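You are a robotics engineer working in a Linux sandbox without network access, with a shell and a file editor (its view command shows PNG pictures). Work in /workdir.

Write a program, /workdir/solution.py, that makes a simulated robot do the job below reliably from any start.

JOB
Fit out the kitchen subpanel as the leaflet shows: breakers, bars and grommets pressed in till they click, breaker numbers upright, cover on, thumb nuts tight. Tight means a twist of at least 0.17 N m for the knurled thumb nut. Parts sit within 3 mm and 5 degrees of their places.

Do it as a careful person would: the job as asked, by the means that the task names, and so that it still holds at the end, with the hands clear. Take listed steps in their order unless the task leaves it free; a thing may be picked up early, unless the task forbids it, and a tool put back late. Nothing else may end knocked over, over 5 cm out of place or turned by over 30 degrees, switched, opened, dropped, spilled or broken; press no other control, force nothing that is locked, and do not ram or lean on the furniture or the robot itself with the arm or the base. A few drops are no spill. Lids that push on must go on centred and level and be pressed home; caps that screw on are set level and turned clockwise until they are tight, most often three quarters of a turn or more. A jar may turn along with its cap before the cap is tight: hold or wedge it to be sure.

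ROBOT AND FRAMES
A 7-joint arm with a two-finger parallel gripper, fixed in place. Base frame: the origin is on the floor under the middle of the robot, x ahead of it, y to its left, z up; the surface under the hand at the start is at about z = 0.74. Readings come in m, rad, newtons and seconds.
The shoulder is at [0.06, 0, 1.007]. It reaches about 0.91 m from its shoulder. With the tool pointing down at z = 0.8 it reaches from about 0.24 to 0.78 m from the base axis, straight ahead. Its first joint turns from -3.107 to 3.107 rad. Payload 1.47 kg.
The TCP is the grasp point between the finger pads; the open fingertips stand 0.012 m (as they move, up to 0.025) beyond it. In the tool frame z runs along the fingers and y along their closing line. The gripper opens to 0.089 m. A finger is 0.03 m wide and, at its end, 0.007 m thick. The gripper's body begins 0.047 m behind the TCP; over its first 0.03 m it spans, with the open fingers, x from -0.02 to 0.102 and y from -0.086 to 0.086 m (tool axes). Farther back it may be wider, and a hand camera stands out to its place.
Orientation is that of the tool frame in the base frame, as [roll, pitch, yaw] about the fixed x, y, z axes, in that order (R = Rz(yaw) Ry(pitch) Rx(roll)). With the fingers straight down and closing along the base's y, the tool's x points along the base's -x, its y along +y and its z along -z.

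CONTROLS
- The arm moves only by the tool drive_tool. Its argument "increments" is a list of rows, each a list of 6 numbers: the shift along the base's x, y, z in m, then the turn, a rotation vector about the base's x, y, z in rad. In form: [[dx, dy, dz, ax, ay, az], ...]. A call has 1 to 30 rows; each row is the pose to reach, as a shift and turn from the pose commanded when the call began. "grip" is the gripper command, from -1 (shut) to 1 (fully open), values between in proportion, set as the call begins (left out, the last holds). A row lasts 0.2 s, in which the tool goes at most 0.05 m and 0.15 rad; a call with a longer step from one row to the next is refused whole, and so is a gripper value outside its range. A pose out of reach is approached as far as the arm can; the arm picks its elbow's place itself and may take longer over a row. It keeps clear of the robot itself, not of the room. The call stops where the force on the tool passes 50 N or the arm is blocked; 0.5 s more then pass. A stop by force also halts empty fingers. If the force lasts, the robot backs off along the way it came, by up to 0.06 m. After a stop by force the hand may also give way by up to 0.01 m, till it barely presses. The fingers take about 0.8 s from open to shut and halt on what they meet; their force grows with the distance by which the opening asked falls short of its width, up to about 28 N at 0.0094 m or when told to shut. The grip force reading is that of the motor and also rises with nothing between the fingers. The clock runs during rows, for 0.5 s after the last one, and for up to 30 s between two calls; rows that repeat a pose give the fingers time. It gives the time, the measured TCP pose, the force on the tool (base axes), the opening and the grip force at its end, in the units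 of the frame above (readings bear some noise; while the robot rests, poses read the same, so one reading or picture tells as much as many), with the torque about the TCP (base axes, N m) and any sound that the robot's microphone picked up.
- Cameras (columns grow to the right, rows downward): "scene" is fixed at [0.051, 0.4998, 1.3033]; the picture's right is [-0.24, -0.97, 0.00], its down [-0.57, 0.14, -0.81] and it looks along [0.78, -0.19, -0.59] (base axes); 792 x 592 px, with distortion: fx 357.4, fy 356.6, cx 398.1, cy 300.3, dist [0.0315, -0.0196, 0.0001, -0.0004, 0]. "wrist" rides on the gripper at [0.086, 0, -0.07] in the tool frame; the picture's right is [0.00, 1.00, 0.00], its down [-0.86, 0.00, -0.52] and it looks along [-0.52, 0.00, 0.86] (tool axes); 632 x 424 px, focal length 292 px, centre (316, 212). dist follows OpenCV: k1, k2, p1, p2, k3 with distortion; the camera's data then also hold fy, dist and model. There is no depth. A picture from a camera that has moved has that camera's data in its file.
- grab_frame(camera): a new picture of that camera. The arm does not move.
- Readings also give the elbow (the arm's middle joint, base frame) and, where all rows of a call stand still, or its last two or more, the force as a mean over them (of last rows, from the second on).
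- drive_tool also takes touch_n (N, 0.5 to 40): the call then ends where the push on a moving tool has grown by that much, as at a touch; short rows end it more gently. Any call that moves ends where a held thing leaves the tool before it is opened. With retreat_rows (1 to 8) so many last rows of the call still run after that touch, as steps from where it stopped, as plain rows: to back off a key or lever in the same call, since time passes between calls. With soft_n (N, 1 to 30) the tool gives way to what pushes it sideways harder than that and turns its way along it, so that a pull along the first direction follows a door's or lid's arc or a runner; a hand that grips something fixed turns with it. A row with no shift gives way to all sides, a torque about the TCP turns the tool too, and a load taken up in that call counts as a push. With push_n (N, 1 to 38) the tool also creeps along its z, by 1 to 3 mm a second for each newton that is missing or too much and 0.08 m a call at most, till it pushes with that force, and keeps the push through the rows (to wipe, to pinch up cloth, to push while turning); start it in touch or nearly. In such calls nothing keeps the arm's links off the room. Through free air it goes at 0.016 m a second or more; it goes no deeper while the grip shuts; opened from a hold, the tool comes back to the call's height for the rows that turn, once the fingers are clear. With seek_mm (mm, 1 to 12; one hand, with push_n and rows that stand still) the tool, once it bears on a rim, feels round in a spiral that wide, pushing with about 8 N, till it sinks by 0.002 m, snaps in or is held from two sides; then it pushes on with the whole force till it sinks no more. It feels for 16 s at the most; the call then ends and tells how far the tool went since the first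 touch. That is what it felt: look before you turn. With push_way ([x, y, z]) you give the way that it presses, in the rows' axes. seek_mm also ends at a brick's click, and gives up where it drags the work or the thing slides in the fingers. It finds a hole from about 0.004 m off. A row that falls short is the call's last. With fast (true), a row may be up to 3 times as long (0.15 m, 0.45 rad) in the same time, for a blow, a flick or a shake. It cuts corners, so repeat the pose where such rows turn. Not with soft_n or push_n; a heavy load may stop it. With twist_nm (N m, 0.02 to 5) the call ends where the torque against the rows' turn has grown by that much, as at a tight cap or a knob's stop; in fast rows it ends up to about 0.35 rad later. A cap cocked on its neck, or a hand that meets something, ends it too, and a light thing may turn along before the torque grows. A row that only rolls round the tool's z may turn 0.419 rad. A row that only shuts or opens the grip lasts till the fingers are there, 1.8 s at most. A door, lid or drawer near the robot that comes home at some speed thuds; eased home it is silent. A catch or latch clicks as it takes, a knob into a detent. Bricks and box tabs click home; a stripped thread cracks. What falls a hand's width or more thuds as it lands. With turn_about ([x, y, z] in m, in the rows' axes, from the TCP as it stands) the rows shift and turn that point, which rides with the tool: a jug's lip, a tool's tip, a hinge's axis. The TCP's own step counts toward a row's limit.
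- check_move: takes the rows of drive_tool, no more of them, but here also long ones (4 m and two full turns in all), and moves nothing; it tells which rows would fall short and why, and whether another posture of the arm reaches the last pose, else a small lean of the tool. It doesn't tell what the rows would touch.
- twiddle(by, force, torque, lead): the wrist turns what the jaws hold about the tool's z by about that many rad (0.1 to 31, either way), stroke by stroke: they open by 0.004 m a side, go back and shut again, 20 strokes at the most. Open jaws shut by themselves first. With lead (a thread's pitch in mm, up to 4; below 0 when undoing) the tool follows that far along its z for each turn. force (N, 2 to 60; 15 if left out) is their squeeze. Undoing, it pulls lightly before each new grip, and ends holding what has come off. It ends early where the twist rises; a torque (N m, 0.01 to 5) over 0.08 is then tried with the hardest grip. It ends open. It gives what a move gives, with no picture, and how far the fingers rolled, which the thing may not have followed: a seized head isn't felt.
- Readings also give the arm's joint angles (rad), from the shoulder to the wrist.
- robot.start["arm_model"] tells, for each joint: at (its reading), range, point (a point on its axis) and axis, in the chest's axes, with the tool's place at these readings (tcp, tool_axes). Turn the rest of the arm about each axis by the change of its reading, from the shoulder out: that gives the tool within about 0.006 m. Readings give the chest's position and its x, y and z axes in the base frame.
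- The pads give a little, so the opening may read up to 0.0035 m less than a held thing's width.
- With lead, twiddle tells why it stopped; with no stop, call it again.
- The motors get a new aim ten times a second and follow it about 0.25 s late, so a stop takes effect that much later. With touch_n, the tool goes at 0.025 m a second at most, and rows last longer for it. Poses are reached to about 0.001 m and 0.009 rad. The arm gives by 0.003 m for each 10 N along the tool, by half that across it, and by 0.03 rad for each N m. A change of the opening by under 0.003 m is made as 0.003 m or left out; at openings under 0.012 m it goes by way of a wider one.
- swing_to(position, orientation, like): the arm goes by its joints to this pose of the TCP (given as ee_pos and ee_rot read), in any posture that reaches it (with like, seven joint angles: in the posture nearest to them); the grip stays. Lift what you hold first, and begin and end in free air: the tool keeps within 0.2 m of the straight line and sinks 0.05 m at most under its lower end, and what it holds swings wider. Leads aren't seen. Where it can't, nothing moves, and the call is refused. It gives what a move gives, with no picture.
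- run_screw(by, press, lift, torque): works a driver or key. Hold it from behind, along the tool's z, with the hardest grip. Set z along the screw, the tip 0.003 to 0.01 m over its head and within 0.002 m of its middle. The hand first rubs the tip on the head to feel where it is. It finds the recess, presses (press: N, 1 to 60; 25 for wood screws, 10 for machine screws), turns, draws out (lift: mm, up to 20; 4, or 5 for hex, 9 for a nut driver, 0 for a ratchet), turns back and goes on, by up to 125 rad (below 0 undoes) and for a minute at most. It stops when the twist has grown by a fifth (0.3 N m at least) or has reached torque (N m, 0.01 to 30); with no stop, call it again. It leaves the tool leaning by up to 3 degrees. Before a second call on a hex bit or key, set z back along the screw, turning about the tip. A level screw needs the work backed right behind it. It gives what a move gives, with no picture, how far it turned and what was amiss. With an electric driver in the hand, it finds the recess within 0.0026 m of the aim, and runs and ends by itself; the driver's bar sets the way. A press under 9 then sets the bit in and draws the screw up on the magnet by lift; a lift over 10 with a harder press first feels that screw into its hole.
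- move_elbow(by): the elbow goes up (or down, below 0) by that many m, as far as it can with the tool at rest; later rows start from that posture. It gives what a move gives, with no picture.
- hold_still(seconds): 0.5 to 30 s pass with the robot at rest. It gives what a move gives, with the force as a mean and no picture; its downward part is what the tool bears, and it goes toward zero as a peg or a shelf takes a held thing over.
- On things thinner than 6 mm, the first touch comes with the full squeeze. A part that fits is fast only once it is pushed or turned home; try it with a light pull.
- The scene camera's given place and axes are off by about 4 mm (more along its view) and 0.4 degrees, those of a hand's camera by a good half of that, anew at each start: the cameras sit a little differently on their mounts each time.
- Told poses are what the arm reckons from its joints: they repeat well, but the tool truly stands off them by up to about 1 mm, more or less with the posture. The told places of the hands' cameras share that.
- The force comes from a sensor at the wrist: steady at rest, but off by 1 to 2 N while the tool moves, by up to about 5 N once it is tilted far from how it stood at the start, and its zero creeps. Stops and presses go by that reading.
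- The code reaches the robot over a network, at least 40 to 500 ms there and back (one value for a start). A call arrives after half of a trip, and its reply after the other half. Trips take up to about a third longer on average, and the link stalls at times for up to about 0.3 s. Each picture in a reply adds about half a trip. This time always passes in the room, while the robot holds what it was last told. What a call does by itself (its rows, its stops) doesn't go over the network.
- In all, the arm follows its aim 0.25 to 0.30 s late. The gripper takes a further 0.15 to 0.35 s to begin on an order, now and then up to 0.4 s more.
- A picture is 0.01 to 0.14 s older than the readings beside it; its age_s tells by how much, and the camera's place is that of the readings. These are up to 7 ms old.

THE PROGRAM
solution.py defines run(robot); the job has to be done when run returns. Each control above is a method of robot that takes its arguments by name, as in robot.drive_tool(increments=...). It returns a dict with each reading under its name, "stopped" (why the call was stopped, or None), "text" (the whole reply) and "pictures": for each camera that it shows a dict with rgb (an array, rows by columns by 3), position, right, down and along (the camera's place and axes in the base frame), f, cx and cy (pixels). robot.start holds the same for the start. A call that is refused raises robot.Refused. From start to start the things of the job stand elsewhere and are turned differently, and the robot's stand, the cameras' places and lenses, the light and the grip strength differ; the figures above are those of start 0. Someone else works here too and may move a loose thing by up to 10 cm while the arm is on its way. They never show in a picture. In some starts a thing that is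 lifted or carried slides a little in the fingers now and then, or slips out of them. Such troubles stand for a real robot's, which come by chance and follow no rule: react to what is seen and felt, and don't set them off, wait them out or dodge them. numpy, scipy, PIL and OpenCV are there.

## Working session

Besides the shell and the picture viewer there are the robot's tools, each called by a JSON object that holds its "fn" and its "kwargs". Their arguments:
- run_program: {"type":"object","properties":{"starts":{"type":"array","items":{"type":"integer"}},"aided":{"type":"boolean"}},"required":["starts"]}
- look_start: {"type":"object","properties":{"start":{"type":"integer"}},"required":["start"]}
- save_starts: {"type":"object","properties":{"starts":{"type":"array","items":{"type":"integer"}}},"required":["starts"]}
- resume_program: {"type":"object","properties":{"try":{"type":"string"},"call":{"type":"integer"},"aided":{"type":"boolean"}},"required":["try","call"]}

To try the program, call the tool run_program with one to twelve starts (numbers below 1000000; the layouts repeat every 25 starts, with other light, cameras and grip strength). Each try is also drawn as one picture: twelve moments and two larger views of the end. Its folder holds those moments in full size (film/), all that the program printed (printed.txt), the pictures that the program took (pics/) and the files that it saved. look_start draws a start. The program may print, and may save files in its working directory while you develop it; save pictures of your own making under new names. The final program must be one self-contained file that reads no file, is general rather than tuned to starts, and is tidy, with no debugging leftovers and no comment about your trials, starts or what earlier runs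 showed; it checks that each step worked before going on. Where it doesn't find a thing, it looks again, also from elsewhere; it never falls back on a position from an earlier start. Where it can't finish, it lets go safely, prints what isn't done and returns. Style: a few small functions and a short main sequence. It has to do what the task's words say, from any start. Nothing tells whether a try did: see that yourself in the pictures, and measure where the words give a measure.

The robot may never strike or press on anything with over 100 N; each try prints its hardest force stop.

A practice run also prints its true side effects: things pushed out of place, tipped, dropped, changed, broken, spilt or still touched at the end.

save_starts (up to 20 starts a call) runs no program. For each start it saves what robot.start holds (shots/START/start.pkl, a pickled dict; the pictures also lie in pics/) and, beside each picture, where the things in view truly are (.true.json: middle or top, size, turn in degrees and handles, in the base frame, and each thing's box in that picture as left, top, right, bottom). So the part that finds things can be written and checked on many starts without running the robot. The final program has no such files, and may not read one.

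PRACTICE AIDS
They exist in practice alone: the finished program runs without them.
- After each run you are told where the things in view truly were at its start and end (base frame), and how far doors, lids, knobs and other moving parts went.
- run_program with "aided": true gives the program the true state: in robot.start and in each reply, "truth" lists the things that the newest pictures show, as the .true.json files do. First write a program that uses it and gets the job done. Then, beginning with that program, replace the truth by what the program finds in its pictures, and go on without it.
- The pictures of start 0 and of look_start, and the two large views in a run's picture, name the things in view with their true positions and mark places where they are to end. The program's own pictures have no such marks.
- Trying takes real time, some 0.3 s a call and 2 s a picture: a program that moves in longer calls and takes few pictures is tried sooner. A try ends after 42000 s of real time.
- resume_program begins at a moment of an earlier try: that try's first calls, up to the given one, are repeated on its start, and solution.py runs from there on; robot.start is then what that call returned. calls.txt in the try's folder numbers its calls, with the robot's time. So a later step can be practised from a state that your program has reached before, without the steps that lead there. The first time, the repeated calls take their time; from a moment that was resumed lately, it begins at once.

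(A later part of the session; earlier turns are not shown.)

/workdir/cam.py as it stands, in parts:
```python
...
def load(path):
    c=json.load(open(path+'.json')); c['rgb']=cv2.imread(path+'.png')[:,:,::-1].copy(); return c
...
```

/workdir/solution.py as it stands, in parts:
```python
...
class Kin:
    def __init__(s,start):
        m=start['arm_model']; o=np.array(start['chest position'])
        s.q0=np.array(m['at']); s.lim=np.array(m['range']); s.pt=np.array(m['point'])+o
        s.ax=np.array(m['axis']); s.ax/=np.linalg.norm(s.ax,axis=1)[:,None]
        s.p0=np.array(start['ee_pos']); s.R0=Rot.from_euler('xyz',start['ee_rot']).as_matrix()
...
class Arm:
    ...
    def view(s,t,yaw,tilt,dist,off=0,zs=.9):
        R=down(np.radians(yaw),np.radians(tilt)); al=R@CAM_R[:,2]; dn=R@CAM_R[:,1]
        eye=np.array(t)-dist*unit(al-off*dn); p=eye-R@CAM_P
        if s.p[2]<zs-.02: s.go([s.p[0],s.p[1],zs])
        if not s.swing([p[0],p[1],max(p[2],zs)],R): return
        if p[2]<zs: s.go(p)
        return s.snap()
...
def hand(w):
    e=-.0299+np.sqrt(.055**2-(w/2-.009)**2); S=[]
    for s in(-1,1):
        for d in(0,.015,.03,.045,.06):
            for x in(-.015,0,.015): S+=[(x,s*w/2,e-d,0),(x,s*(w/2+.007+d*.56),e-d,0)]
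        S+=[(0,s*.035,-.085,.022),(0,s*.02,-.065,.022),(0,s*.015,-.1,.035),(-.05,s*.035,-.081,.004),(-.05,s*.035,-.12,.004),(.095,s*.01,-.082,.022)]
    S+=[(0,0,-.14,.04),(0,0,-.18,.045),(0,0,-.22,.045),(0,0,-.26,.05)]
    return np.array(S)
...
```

View /workdir/v/a.png

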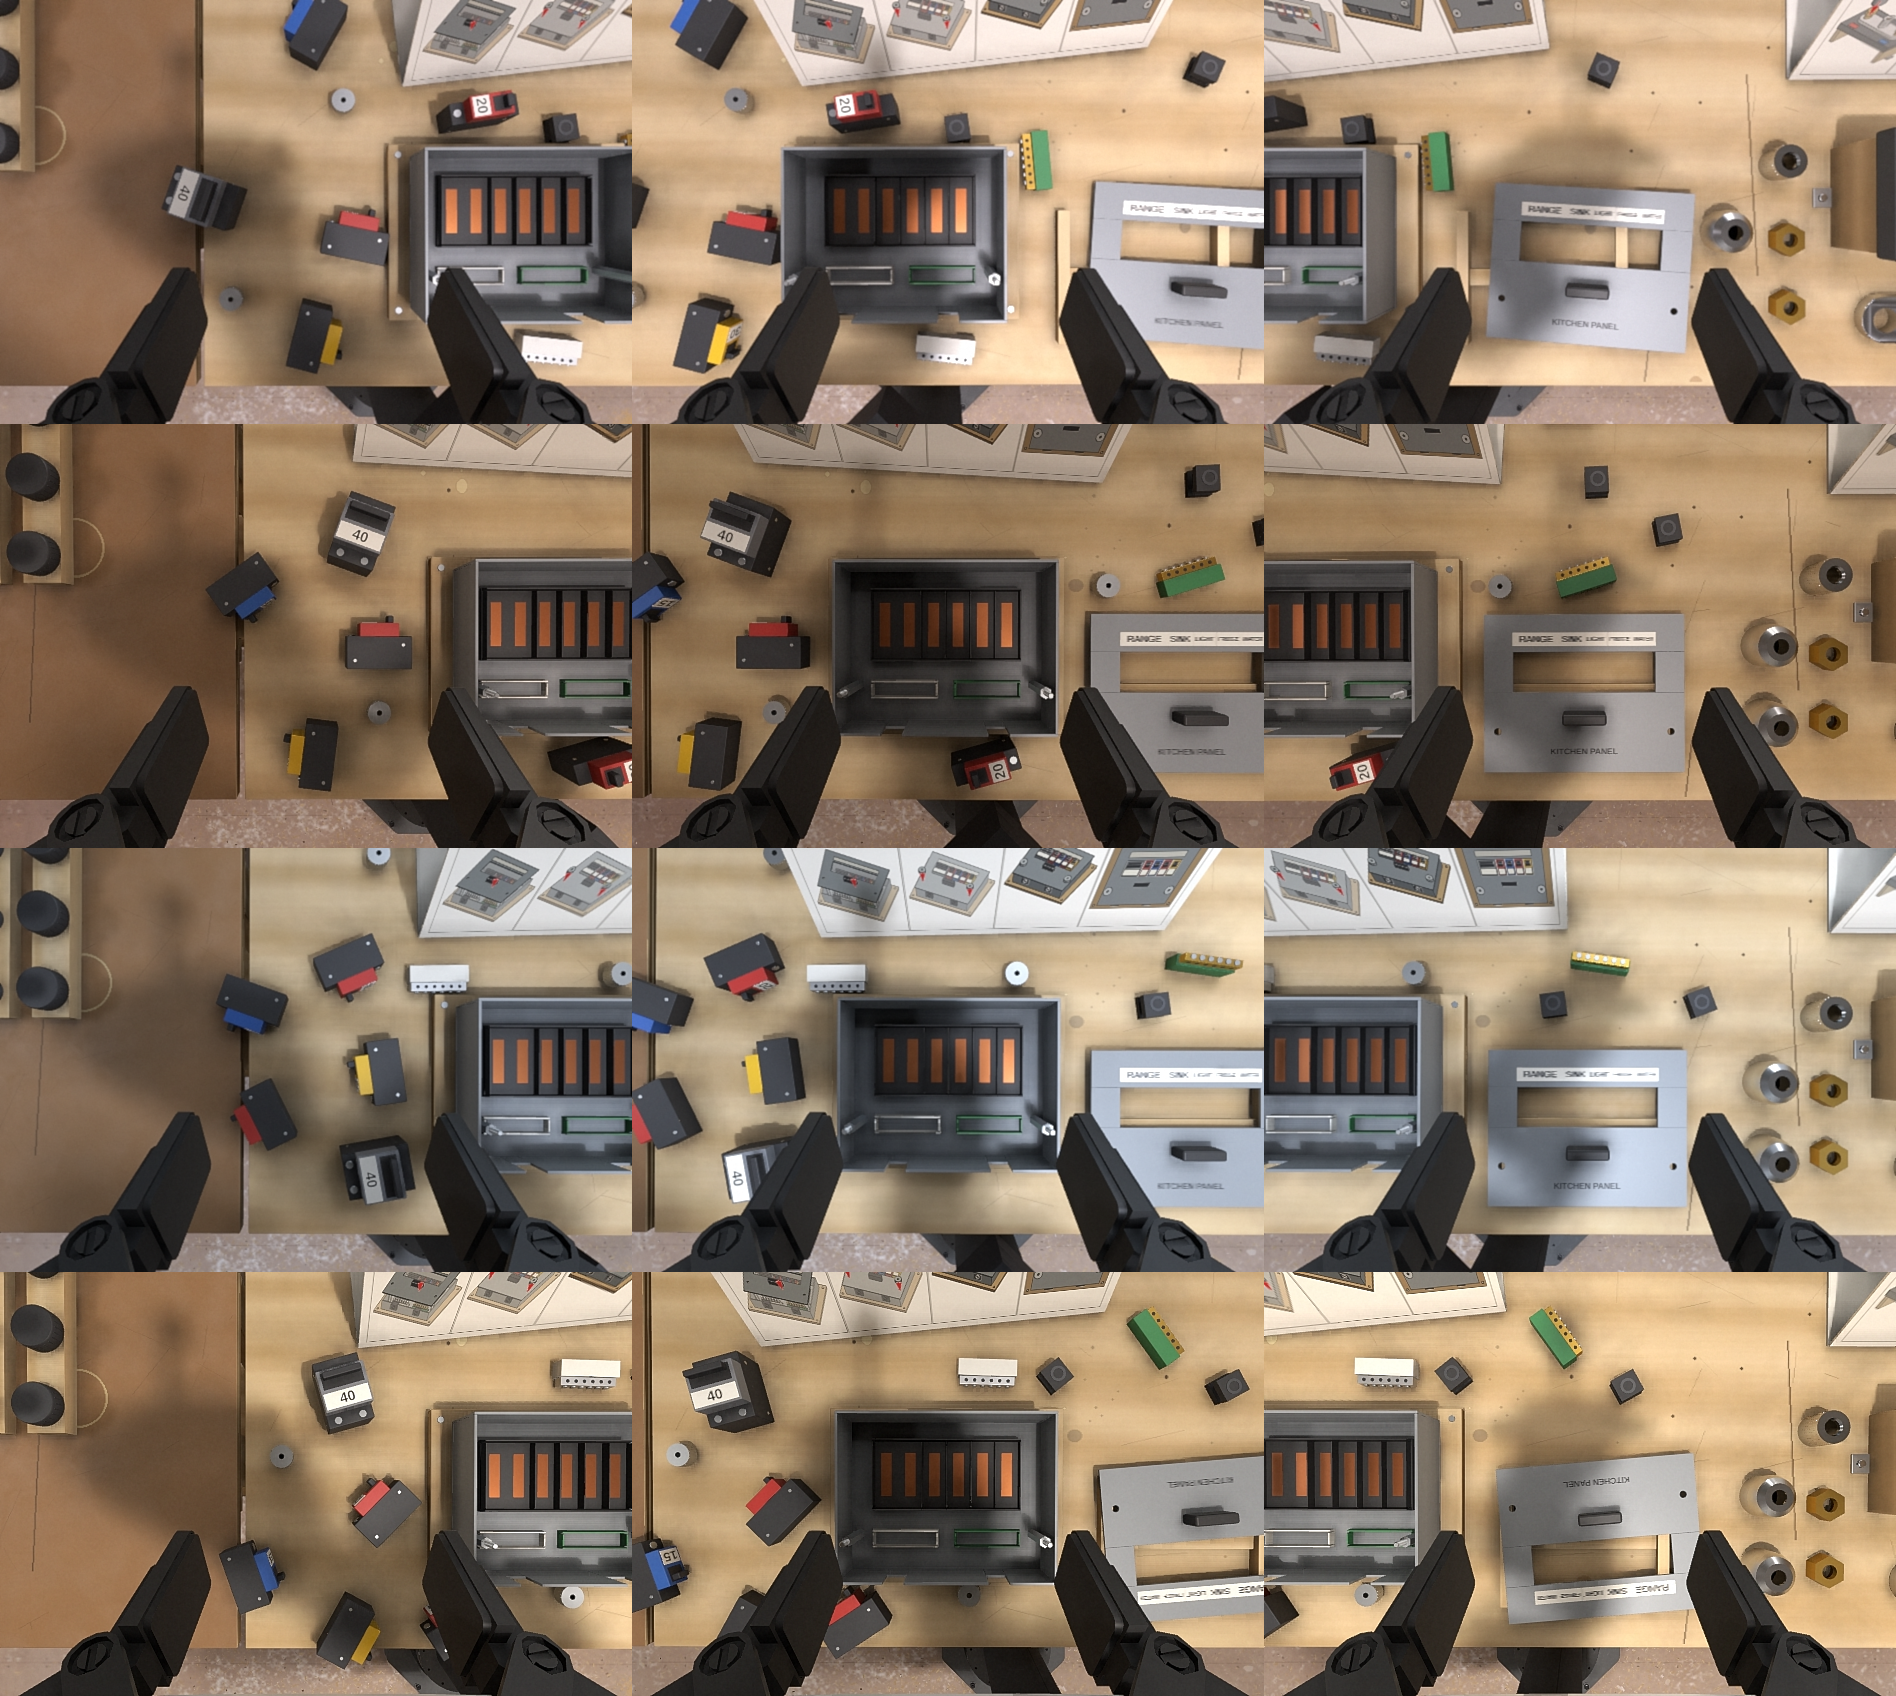

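```bash
cd /workdir
cat > p1_models.py <<'E'
"""Fits out the kitchen subpanel: breakers, bars, grommets, cover and thumb nuts.

Every thing is a few coloured blocks. The wrist camera finds it by those colours and fixes its
pose by the blocks' edges; grips and paths are tested against the same blocks.
Poses are 4 x 4 matrices. Shapes are written in mm; all else is in m, rad and N.
"""
import itertools
from dataclasses import dataclass, field

import cv2
import numpy as np
from scipy.spatial.transform import Rotation

MM = 0.001
TABLE = 0.74
X, Y, Z = np.eye(3)
CORNERS = np.array(list(itertools.product((0, 1), repeat=3)))
WOOD, DARK, PALE, GREY, RED, BLUE, YELLOW, GREEN = range(8)


class Trouble(Exception):
    """A step did not work."""


# ---------------------------------------------------------------- poses

def pose(position=(0, 0, 0), turn=(0, 0, 0)):
    """Pose from a position and a rotation vector or matrix."""
    result = np.eye(4)
    result[:3, :3] = turn if np.ndim(turn) == 2 else Rotation.from_rotvec(turn).as_matrix()
    result[:3, 3] = position
    return result


def apply(frame, points):
    return points @ np.swapaxes(frame[..., :3, :3], -1, -2) + frame[..., None, :3, 3]


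def inverse(frame):
    return np.linalg.inv(frame)


def moved(frame, shift=(0, 0, 0), turn=(0, 0, 0)):
    """The frame shifted, and turned about its own origin, in base axes."""
    return pose(frame[:3, 3] + shift, Rotation.from_rotvec(turn).as_matrix() @ frame[:3, :3])


def offset(start, goal):
    """Shift and rotation vector that take start to goal."""
    turn = Rotation.from_matrix(goal[:3, :3] @ start[:3, :3].T).as_rotvec()
    return np.r_[goal[:3, 3] - start[:3, 3], turn]


def norm(vectors):
    return np.linalg.norm(vectors, axis=-1)


def grid(*axes):
    return np.stack(np.meshgrid(*axes, indexing="ij"), -1).reshape(-1, len(axes))


# ---------------------------------------------------------------- shapes

class Shape:
    """Blocks (x0, x1, y0, y1, z0, z1, colour), of which the first `sharp` have visible edges,
    and rings (x, y, z, axis, radius). The origin is the middle of the underside."""

    def __init__(self, blocks, rings=(), sharp=None, spacing=3):
        blocks = np.array(blocks, float)
        self.blocks = np.sort(blocks[:, :6].reshape(-1, 3, 2)).transpose(0, 2, 1) * MM
        self.colours = blocks[:, 6].astype(int)
        self.corners = self.blocks[:, :1] + CORNERS * np.diff(self.blocks, axis=1)
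        self.bounds = np.array([self.blocks.min((0, 1)), self.blocks.max((0, 1))])
        self.middle = self.bounds.mean(0)
        self.size = norm(self.bounds[1] - self.bounds[0])
        edges = []
        for corners in self.corners[:sharp]:
            for a, b in itertools.combinations(corners, 2):
                count = int(norm(b - a) / (spacing * MM))
                if np.count_nonzero(b - a) == 1:
                    edges += [(a + (b - a) * (i + 0.5) / count, b - a) for i in range(count)]
        self.straight = len(edges)
        for *centre, axis, radius in rings:
            u, v = np.roll(np.eye(3), -axis, 0)[1:] * radius * MM
            for a in np.linspace(0, 2 * np.pi, int(8 + 2.5 * radius), endpoint=False):
                edges.append((np.array(centre) * MM + u * np.cos(a) + v * np.sin(a),
                              v * np.cos(a) - u * np.sin(a)))
        self.edges, self.tangents = np.array(edges).reshape(-1, 2, 3).transpose(1, 0, 2)

    def resting(self, up, place, yaw):
        """Pose on a level surface, with the axis `up` upward and the middle over `place`."""
        side = np.roll(np.abs(up), 1)
        frame = pose(turn=Z * yaw) @ pose(turn=np.array([side, np.cross(up, side), up]))
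        frame[:3, 3] = place - frame[:3, :3] @ self.middle
        frame[2, 3] = place[2] - (self.bounds @ up).min()
        return frame


def breaker_shape(colour, half):
    toggle = 5 if half < 20 else half - 2
    return Shape([(-half, half, -37.5, 37.5, 0, 38, DARK), (-half, half, -22.5, 22.5, 38, 53, colour),
                  (1 - half, half - 1, -21, -3, 53, 53.2, PALE), (-toggle, toggle, 10, 17, 53, 62, DARK),
                  (3 - half, half - 3, 1, 20, 53, 53.1, DARK)],
                 [(x, y, z, 0, 2) for x in (-half, half) for y, z in ((28, 28), (-28, 10))], sharp=4)


def bar_shape(colour, metal):
    return Shape([(-35, 35, -7, 7, 0, 20, colour), (-33, 33, -5, 5, 20, 29, metal)],
                 [(x, y, 24.5, 1, 2) for x in range(-25, 26, 10) for y in (-5, 5)], spacing=2)


def panel_shape():
    blocks = [(x - 6.2, x + 6.2, -0.2, 50.2, 22, 22.1, WOOD) for x in range(-70, 71, 28)]
    blocks += [(-115, 115, 87, 90, 12, 61.8, GREY), (-115, 115, -90, -87, 12, 38, GREY),
               (-44, 44, -90, -87, 38, 61.8, GREY), (-115, 115, -90, 90, 12, 15, GREY),
               (-85.5, 85.5, -16, 66, 15, 22, DARK)]
    for s in (-1, 1):
        colour = GREEN if s > 0 else GREY
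        blocks += [(s * 112, s * 115, -90, 90, 12, 61.8, GREY), (s * 66, s * 115, -90, -87, 38, 61.8, GREY),
                   (s * 83.3, s * 85.5, -16, 66, 22, 30, DARK), (-85.5, 85.5, 25 + s * 39, 25 + s * 41, 22, 30, DARK)]
        for k in (-1, 1):
            blocks += [(s * 9.8, s * 86.2, k * 8.2 - 50, k * 10.2 - 50, 15, 22, colour),
                       (s * 48 + k * 36.2, s * 48 + k * 38.2, -60.2, -39.8, 15, 22, colour)]
    sharp = len(blocks)
    blocks += [(x - 0.8, x + 0.8, -14, 64, 22, 30, DARK) for x in (-28, 0, 28, 56)]
    blocks += [(x - r, x + r, -45 - r, -45 + r, 15, z, GREY) for x in (-102, 102) for r, z in ((5.5, 62), (2, 76))]
    blocks += [(-140, 140, -106, 106, 0, 12, WOOD)]
    return Shape(blocks, [(x, -45, 76.6, 2, 2.3) for x in (-102, 102)], sharp, spacing=6)


PANEL = panel_shape()
GROMMET = Shape([(-15, 15, -8.2, -2.7, 0, 28, DARK), (-15, 15, 2.7, 8.2, 0, 28, DARK),
                 (-9.8, 9.8, -2.7, 2.7, 4, 28, DARK)],
                [(0, y, 15.7, 1, r) for y in (-8.4, 8.4) for r in (6, 9)], spacing=1.5)
NUT = Shape([(-x, x, -y, y, 0, 16, GREY) for x, y in ((12, 3), (10.5, 6.5), (6.5, 10.5), (3, 12))],
            [(0, 0, z, 2, r) for z in (0, 16) for r in (3.2, 12.4)], sharp=0)
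COVER = Shape([(-118, 118, -93, 1, 0, 2, PALE), (-118, 118, 49, 93, 0, 2, PALE),
               (-118, -84.5, 1, 49, 0, 2, PALE), (84.5, 118, 1, 49, 0, 2, PALE),
               (-25, 25, -29, -19, 2, 24, DARK), (-85, 85, 55, 71, 2, 2.1, PALE)],
              [(x, -45, 2, 2, 4) for x in (-102, 102)], spacing=6)
LEAFLET = Shape([(-210, 210, -1, 1, 0, 282, GREY)], spacing=8)
E
cat > p2_vision.py <<'E'


# ---------------------------------------------------------------- seeing

def reach_of_tips(opening):
    """How far the fingertips stand beyond the TCP."""
    return np.sqrt(0.055 ** 2 - (opening / 2 - 0.009) ** 2) - 0.0299


def hand_shape(opening):
    tip, pad = reach_of_tips(opening) / MM, opening / 2 / MM
    steps = ((7, 0, 20, 15), (12, 20, 36, 15), (24, 36, 48, 17), (42, 48, 78, 17))
    blocks = [(-x, x, s * pad, s * (pad + y), tip - a, tip - b, DARK) for s in (-1, 1) for y, a, b, x in steps]
    blocks += [(-24, 24, -55, 55, -47, -100, PALE), (-38, 38, -50, 50, -100, -150, PALE),
               (-53, -30, -38, 38, -78, -120, DARK), (75, 103, -22, 22, -62, -85, DARK),
               (85, 114, -22, 22, -78, -100, DARK)]
    return Shape(blocks, sharp=0)


def cast(shape, frame, eye, rays):
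    """Multiples of the rays at which they meet the shape, and a code for the face met."""
    eye, rays = apply(inverse(frame), eye[None]), rays @ frame[:3, :3] + 1e-12
    a, b = (shape.blocks.transpose(1, 0, 2)[:, None] - eye) / rays[:, None]
    enter = np.minimum(a, b)
    depth = enter.max(2)
    depth[(depth > np.maximum(a, b).min(2)) | (depth < 0)] = 1e3
    each, block = np.arange(len(rays)), depth.argmin(1)
    return depth[each, block], 3 * shape.colours[block] + enter[each, block].argmax(1)


def ramp(values, low, high):
    return np.clip((values - low) / (high - low), 0, 1)


def colour_maps(rgb):
    """For each colour class, how well each pixel fits it (-1 to 1), with the wood as a reference."""
    log = np.log(cv2.GaussianBlur(rgb, (0, 0), 0.7) + 12)
    light, red, blue = log[..., 1], log[..., 0] - log[..., 1], log[..., 2] - log[..., 1]
    wood = (red > 0.03) & (red < 0.33) & (blue < -0.17) & (blue > -0.6) & (light > 4.2)
    if wood.sum() < 500:
        wood = light >= np.median(light)
    bright = wood & (light >= np.median(light[wood]))
    light, red, blue = (channel - np.median(channel[bright]) for channel in (light, red, blue))
    maps = np.zeros(rgb.shape[:2] + (8,), np.float32)
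    maps[..., RED] = ramp(red - 0.3 * np.maximum(-blue, 0), 0.3, 0.5) * ramp(blue, -0.2, 0)
    maps[..., BLUE] = ramp(blue - red, 0.85, 1.15)
    maps[..., YELLOW] = ramp(-blue, 0.25, 0.45) * ramp(red, 0.45, 0.3)
    maps[..., GREEN] = ramp(-red, 0.33, 0.48) * ramp(blue, 0.5, 0.3)
    plain = 1 - maps.max(2)
    maps[..., GREY] = plain * np.maximum(ramp(blue - red, 0.15, 0.33), ramp(-light, 1.05, 1.35))
    maps[..., DARK] = maps[..., GREY] * ramp(-light, 0.25, 0.6)
    maps[..., PALE] = maps[..., GREY] * ramp(-light, 0.95, 0.6)
    maps[..., WOOD] = plain - maps[..., GREY]
    return 2 * maps - 1


class View:
    """A picture, with the blocks of the hand left out of it."""

    def __init__(self, picture, mount, hand=None):
        self.rgb = picture["rgb"].astype(np.float32)
        axes = np.column_stack([picture[k] for k in ("right", "down", "along")])
        self.told = pose(picture["position"], Rotation.from_matrix(axes).as_matrix())
        self.focal, self.centre = picture["f"], np.array([picture["cx"], picture["cy"]]) - 0.5
        self.mount(mount)
        self.free = np.ones(self.rgb.shape[:2], np.float32)
        if hand:
            for corners in hand[0].corners[:8]:
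                outline = cv2.convexHull(self.project(apply(hand[1], corners)).astype(np.int32))
                cv2.fillConvexPoly(self.free, outline, 0)
            self.free = cv2.erode(self.free, np.ones((7, 7)))
        self.maps = colour_maps(self.rgb) * self.free[..., None]

    def mount(self, correction):
        self.camera = self.told @ correction
        self.eye = self.camera[:3, 3]

    def project(self, points):
        local = (points - self.eye) @ self.camera[:3, :3]
        pixels = local[..., :2] / np.maximum(local[..., 2:], 0.005) * self.focal + self.centre
        return np.clip(pixels, -3000, 3000).astype(np.float32)

    def rays(self, pixels):
        return np.c_[(pixels - self.centre) / self.focal, np.ones(len(pixels))] @ self.camera[:3, :3].T

    def onto(self, points, height):
        """Where the lines of sight through the points meet a level plane."""
        rays = points - self.eye
        return self.eye + rays * (height - self.eye[2]) / np.minimum(rays[..., 2:], -0.01)

    def shown(self, points, others):
        """Which of the points are in the picture and not hidden."""
        result = sample(self.free, self.project(points)[None])[0] > 0.99
        for shape, frame in others:
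            result &= cast(shape, frame, self.eye, points - self.eye)[0] > 0.99
        return result

    def from_above(self, centre, cells, step, others):
        """The colour maps on a level square; zero where that is hidden."""
        axis = (np.arange(cells) - (cells - 1) / 2) * step
        points = centre + grid(axis, axis, [0])
        pixels = self.project(points).reshape(cells, cells, 2)
        maps = np.dstack([sample(self.maps[..., :4], pixels), sample(self.maps[..., 4:], pixels)])
        return maps * self.shown(points, others).reshape(cells, cells, 1)


def sample(image, pixels):
    return cv2.remap(image, pixels[..., 0], pixels[..., 1], cv2.INTER_LINEAR)


def stencil(view, shape, frame, centre, cells, step):
    """Weights of the colours that the thing, with bare wood round it, would show from above."""
    corners = apply(frame, shape.corners)
    outlines = (view.onto(corners, centre[2]) - centre)[..., 1::-1] / step + (cells - 1) / 2
    labels = np.full((cells, cells), 255, np.uint8)
    order = corners[..., 2].max(1) + 0.01 * -norm(corners.mean(1) - view.eye)
    for k in np.argsort(order):
        hull = cv2.convexHull((outlines[k] * 16).astype(np.int32))
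        cv2.fillConvexPoly(labels, hull, int(shape.colours[k]), shift=4)
    near = cv2.dilate(np.uint8(labels < 255), np.ones((5, 5))) > 0
    weights = np.float32(labels[..., None] == np.arange(8))
    weights[..., WOOD] += near & (labels == 255)
    weights /= np.sqrt(weights.sum((0, 1)) + 30)
    return weights / weights.sum()


def match(view, shape, frames, radius, others):
    """Slides each pose over the picture by up to radius: (score, pose), the best first."""
    step = max(shape.size / 45, 1.3 * MM)
    corners = np.array([apply(frame, shape.corners) for frame in frames]).reshape(-1, 3)
    centre = (corners.min(0) + corners.max(0)) / 2
    span = min(np.abs(view.onto(corners, centre[2]) - centre).max(), 1.5 * shape.size)
    cells, slack = 2 * int(span / step) + 7, int(radius / step)
    maps = view.from_above(centre, cells + 2 * slack, step, others)
    colours = sorted({WOOD, *shape.colours})
    maps, found = np.ascontiguousarray(maps[..., colours[:4]]), []
    for frame in frames:
        weights = np.ascontiguousarray(stencil(view, shape, frame, centre, cells, step)[..., colours[:4]])
        _, score, _, (j, i) = cv2.minMaxLoc(cv2.matchTemplate(maps, weights, cv2.TM_CCORR))
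        found.append((score, moved(frame, np.array([i - slack, j - slack, 0]) * step)))
    return sorted(found, key=lambda item: -item[0])


def visible_edges(view, shape, frame, others):
    """Points on the edges that should show, their pixels and the edges' normals in the picture."""
    points = apply(frame, shape.edges)
    pixels = view.project(points)
    along = view.project(apply(frame, shape.edges + 0.01 * shape.tangents)) - pixels
    normals = along[:, ::-1] * [-1, 1] / (norm(along)[:, None] + 1e-9)
    depth = (points - view.eye) @ view.camera[:3, 2]
    (a, face_a), (b, face_b) = (cast(shape, frame, view.eye, view.rays(pixels + s * normals)) for s in (-0.3, 0.3))
    differ = (face_a != face_b) | (np.abs(a - b) > 4 * MM)
    differ[shape.straight:] = True
    keep = differ & (np.minimum(a, b) > depth - 1.2 * MM) & view.shown(points, others)
    keep &= (np.abs(pixels - view.centre) < view.centre - 4).all(1)
    return points[keep], pixels[keep], normals[keep]


def contrast(view, pixels, normals, radius):
    """Steps across each edge, in pixels, and the picture's gradient and relative contrast there."""
    steps = np.arange(-radius - 0.5, radius + 0.6, 0.25)
    line = pixels[:, None] + steps[:, None] * normals[:, None]
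    along = normals[:, None, ::-1] * [-1, 1]
    values = sum(cv2.remap(view.rgb, np.float32(line + s * along), None, cv2.INTER_CUBIC,
                           borderMode=cv2.BORDER_REPLICATE) for s in (-1.2, 0, 1.2)) / 3
    slope = norm(values[:, 4:] - values[:, :-4])
    strength = slope / (values[:, 2:-2].mean(2) + 40)
    return steps[2:-2], slope, strength ** 2 / (strength ** 2 + 0.09 ** 2)


def edge_rates(view, points, normals, pivot):
    """Pixels by which each edge moves along its normal with a shift, and a turn about the pivot."""
    local = (points - view.eye) @ view.camera[:3, :3]
    rates = np.c_[normals, -(normals * local[:, :2]).sum(1) / local[:, 2]] * view.focal / local[:, 2:]
    rates = rates @ view.camera[:3, :3].T
    return np.c_[rates, np.cross(points - pivot, rates)]


def edge_errors(view, pixels, normals, radius):
    """Distance to the nearest clear edge in the picture, and a weight for it."""
    steps, slope, strength = contrast(view, pixels, normals, radius + 0.5)
    peaks = (slope[:, 1:-1] > slope[:, :-2]) & (slope[:, 1:-1] >= slope[:, 2:])
    merit = peaks * strength[:, 1:-1] / (1 + (2 * steps[1:-1] / radius) ** 2)
    each, k = np.arange(len(pixels)), merit.argmax(1) + 1
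    before, at, after = slope[each, k - 1], slope[each, k], slope[each, k + 1]
    errors = steps[k] + np.clip(0.125 * (after - before) / np.maximum(2 * at - before - after, 1e-6), -0.2, 0.2)
    return errors, merit.max(1)


def fit(view, shape, frame, freedom, others=()):
    """Lays the shape's edges on the picture's. The columns of freedom are the shifts and turns
    (about its middle) by which the pose may be off. Gives the share of edges met, and the pose."""
    random = np.random.default_rng(0)
    gone = np.zeros(freedom.shape[1])
    centred = pose(shape.middle)
    start, result = frame @ centred, frame
    for stage in range(5):
        points, pixels, normals = visible_edges(view, shape, result, others)
        if len(points) < 12:
            return 0, frame
        rates = edge_rates(view, points, normals, (result @ centred)[:3, 3]) @ freedom
        if stage == 0:
            radius = int(np.clip(2.5 * np.percentile(norm(rates), 80), 2, 40))
            steps, _, strength = contrast(view, pixels, normals, radius)
            for spread in (1.2, 0.6, 0.3, 0.12):
                blur = cv2.GaussianBlur(np.float32(strength), (0, 1), max(0.25 * radius * spread, 0.1) * 1.5)
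                trials = gone + spread * random.normal(size=(700, len(gone)))
                trials[0] = gone
                index = np.clip(np.rint((trials @ rates.T - steps[0]) * 4), 0, len(steps) - 1).astype(int)
                merit = blur[np.arange(len(points)), index].mean(1) - 0.004 * (trials ** 2).sum(1)
                gone = trials[merit.argmax()]
        else:
            errors, weights = edge_errors(view, pixels, normals, 2.5 if stage < 3 else 1.5)
            weighted = rates.T * weights
            gone = gone + np.linalg.solve(weighted @ rates + np.eye(len(gone)), weighted @ errors - gone)
        change = freedom @ gone
        result = moved(start, change[:3], change[3:]) @ inverse(centred)
    return weights.mean(), result


def sliding(shift, turn):
    """Freedom of a thing that rests on a level surface."""
    return np.diag([shift, shift, 0.3 * MM, 0.001, 0.001, turn])
E
cat > tv.py <<'E'
import pickle,glob,time,sys
exec(open('p1_models.py').read()+open('p2_vision.py').read())
def toolpose(r): return pose(r['ee_pos'],Rotation.from_euler('xyz',r['ee_rot']).as_matrix())
def views(s,run='008'):
    return [(t,View(p,np.eye(4),(hand_shape(r['width']),toolpose(r))),tr) for t,p,tr,r in pickle.load(open(f'runs/{run}_start{s}/data.pkl','rb'))]
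PAL=np.array([[200,170,120],[20,20,20],[255,255,255],[128,128,128],[255,0,0],[0,0,255],[255,255,0],[0,200,0]])
def classes(v):
    m=v.maps.copy(); m[...,GREY]=-1; m[...,DARK]*=np.where((m[...,PALE]>0)&(m[...,DARK]>0),0,1)
    k=m.argmax(2); k[(v.maps[...,PALE]>0)&(v.maps[...,DARK]>0)]=GREY
    im=PAL[k].astype(np.uint8); im[v.free==0]=v.rgb[v.free==0]*.5+[100,0,100]; return im[:,:,::-1]
if __name__=='__main__':
    o=[]
    for s in (1,3,6,10):
        V=views(s); o.append(np.hstack([classes(V[i][1]) for i in (2,0,5)]))
    cv2.imwrite('v/a.png',np.vstack(o))
E
python3 tv.py
```

```text
(no output)
```

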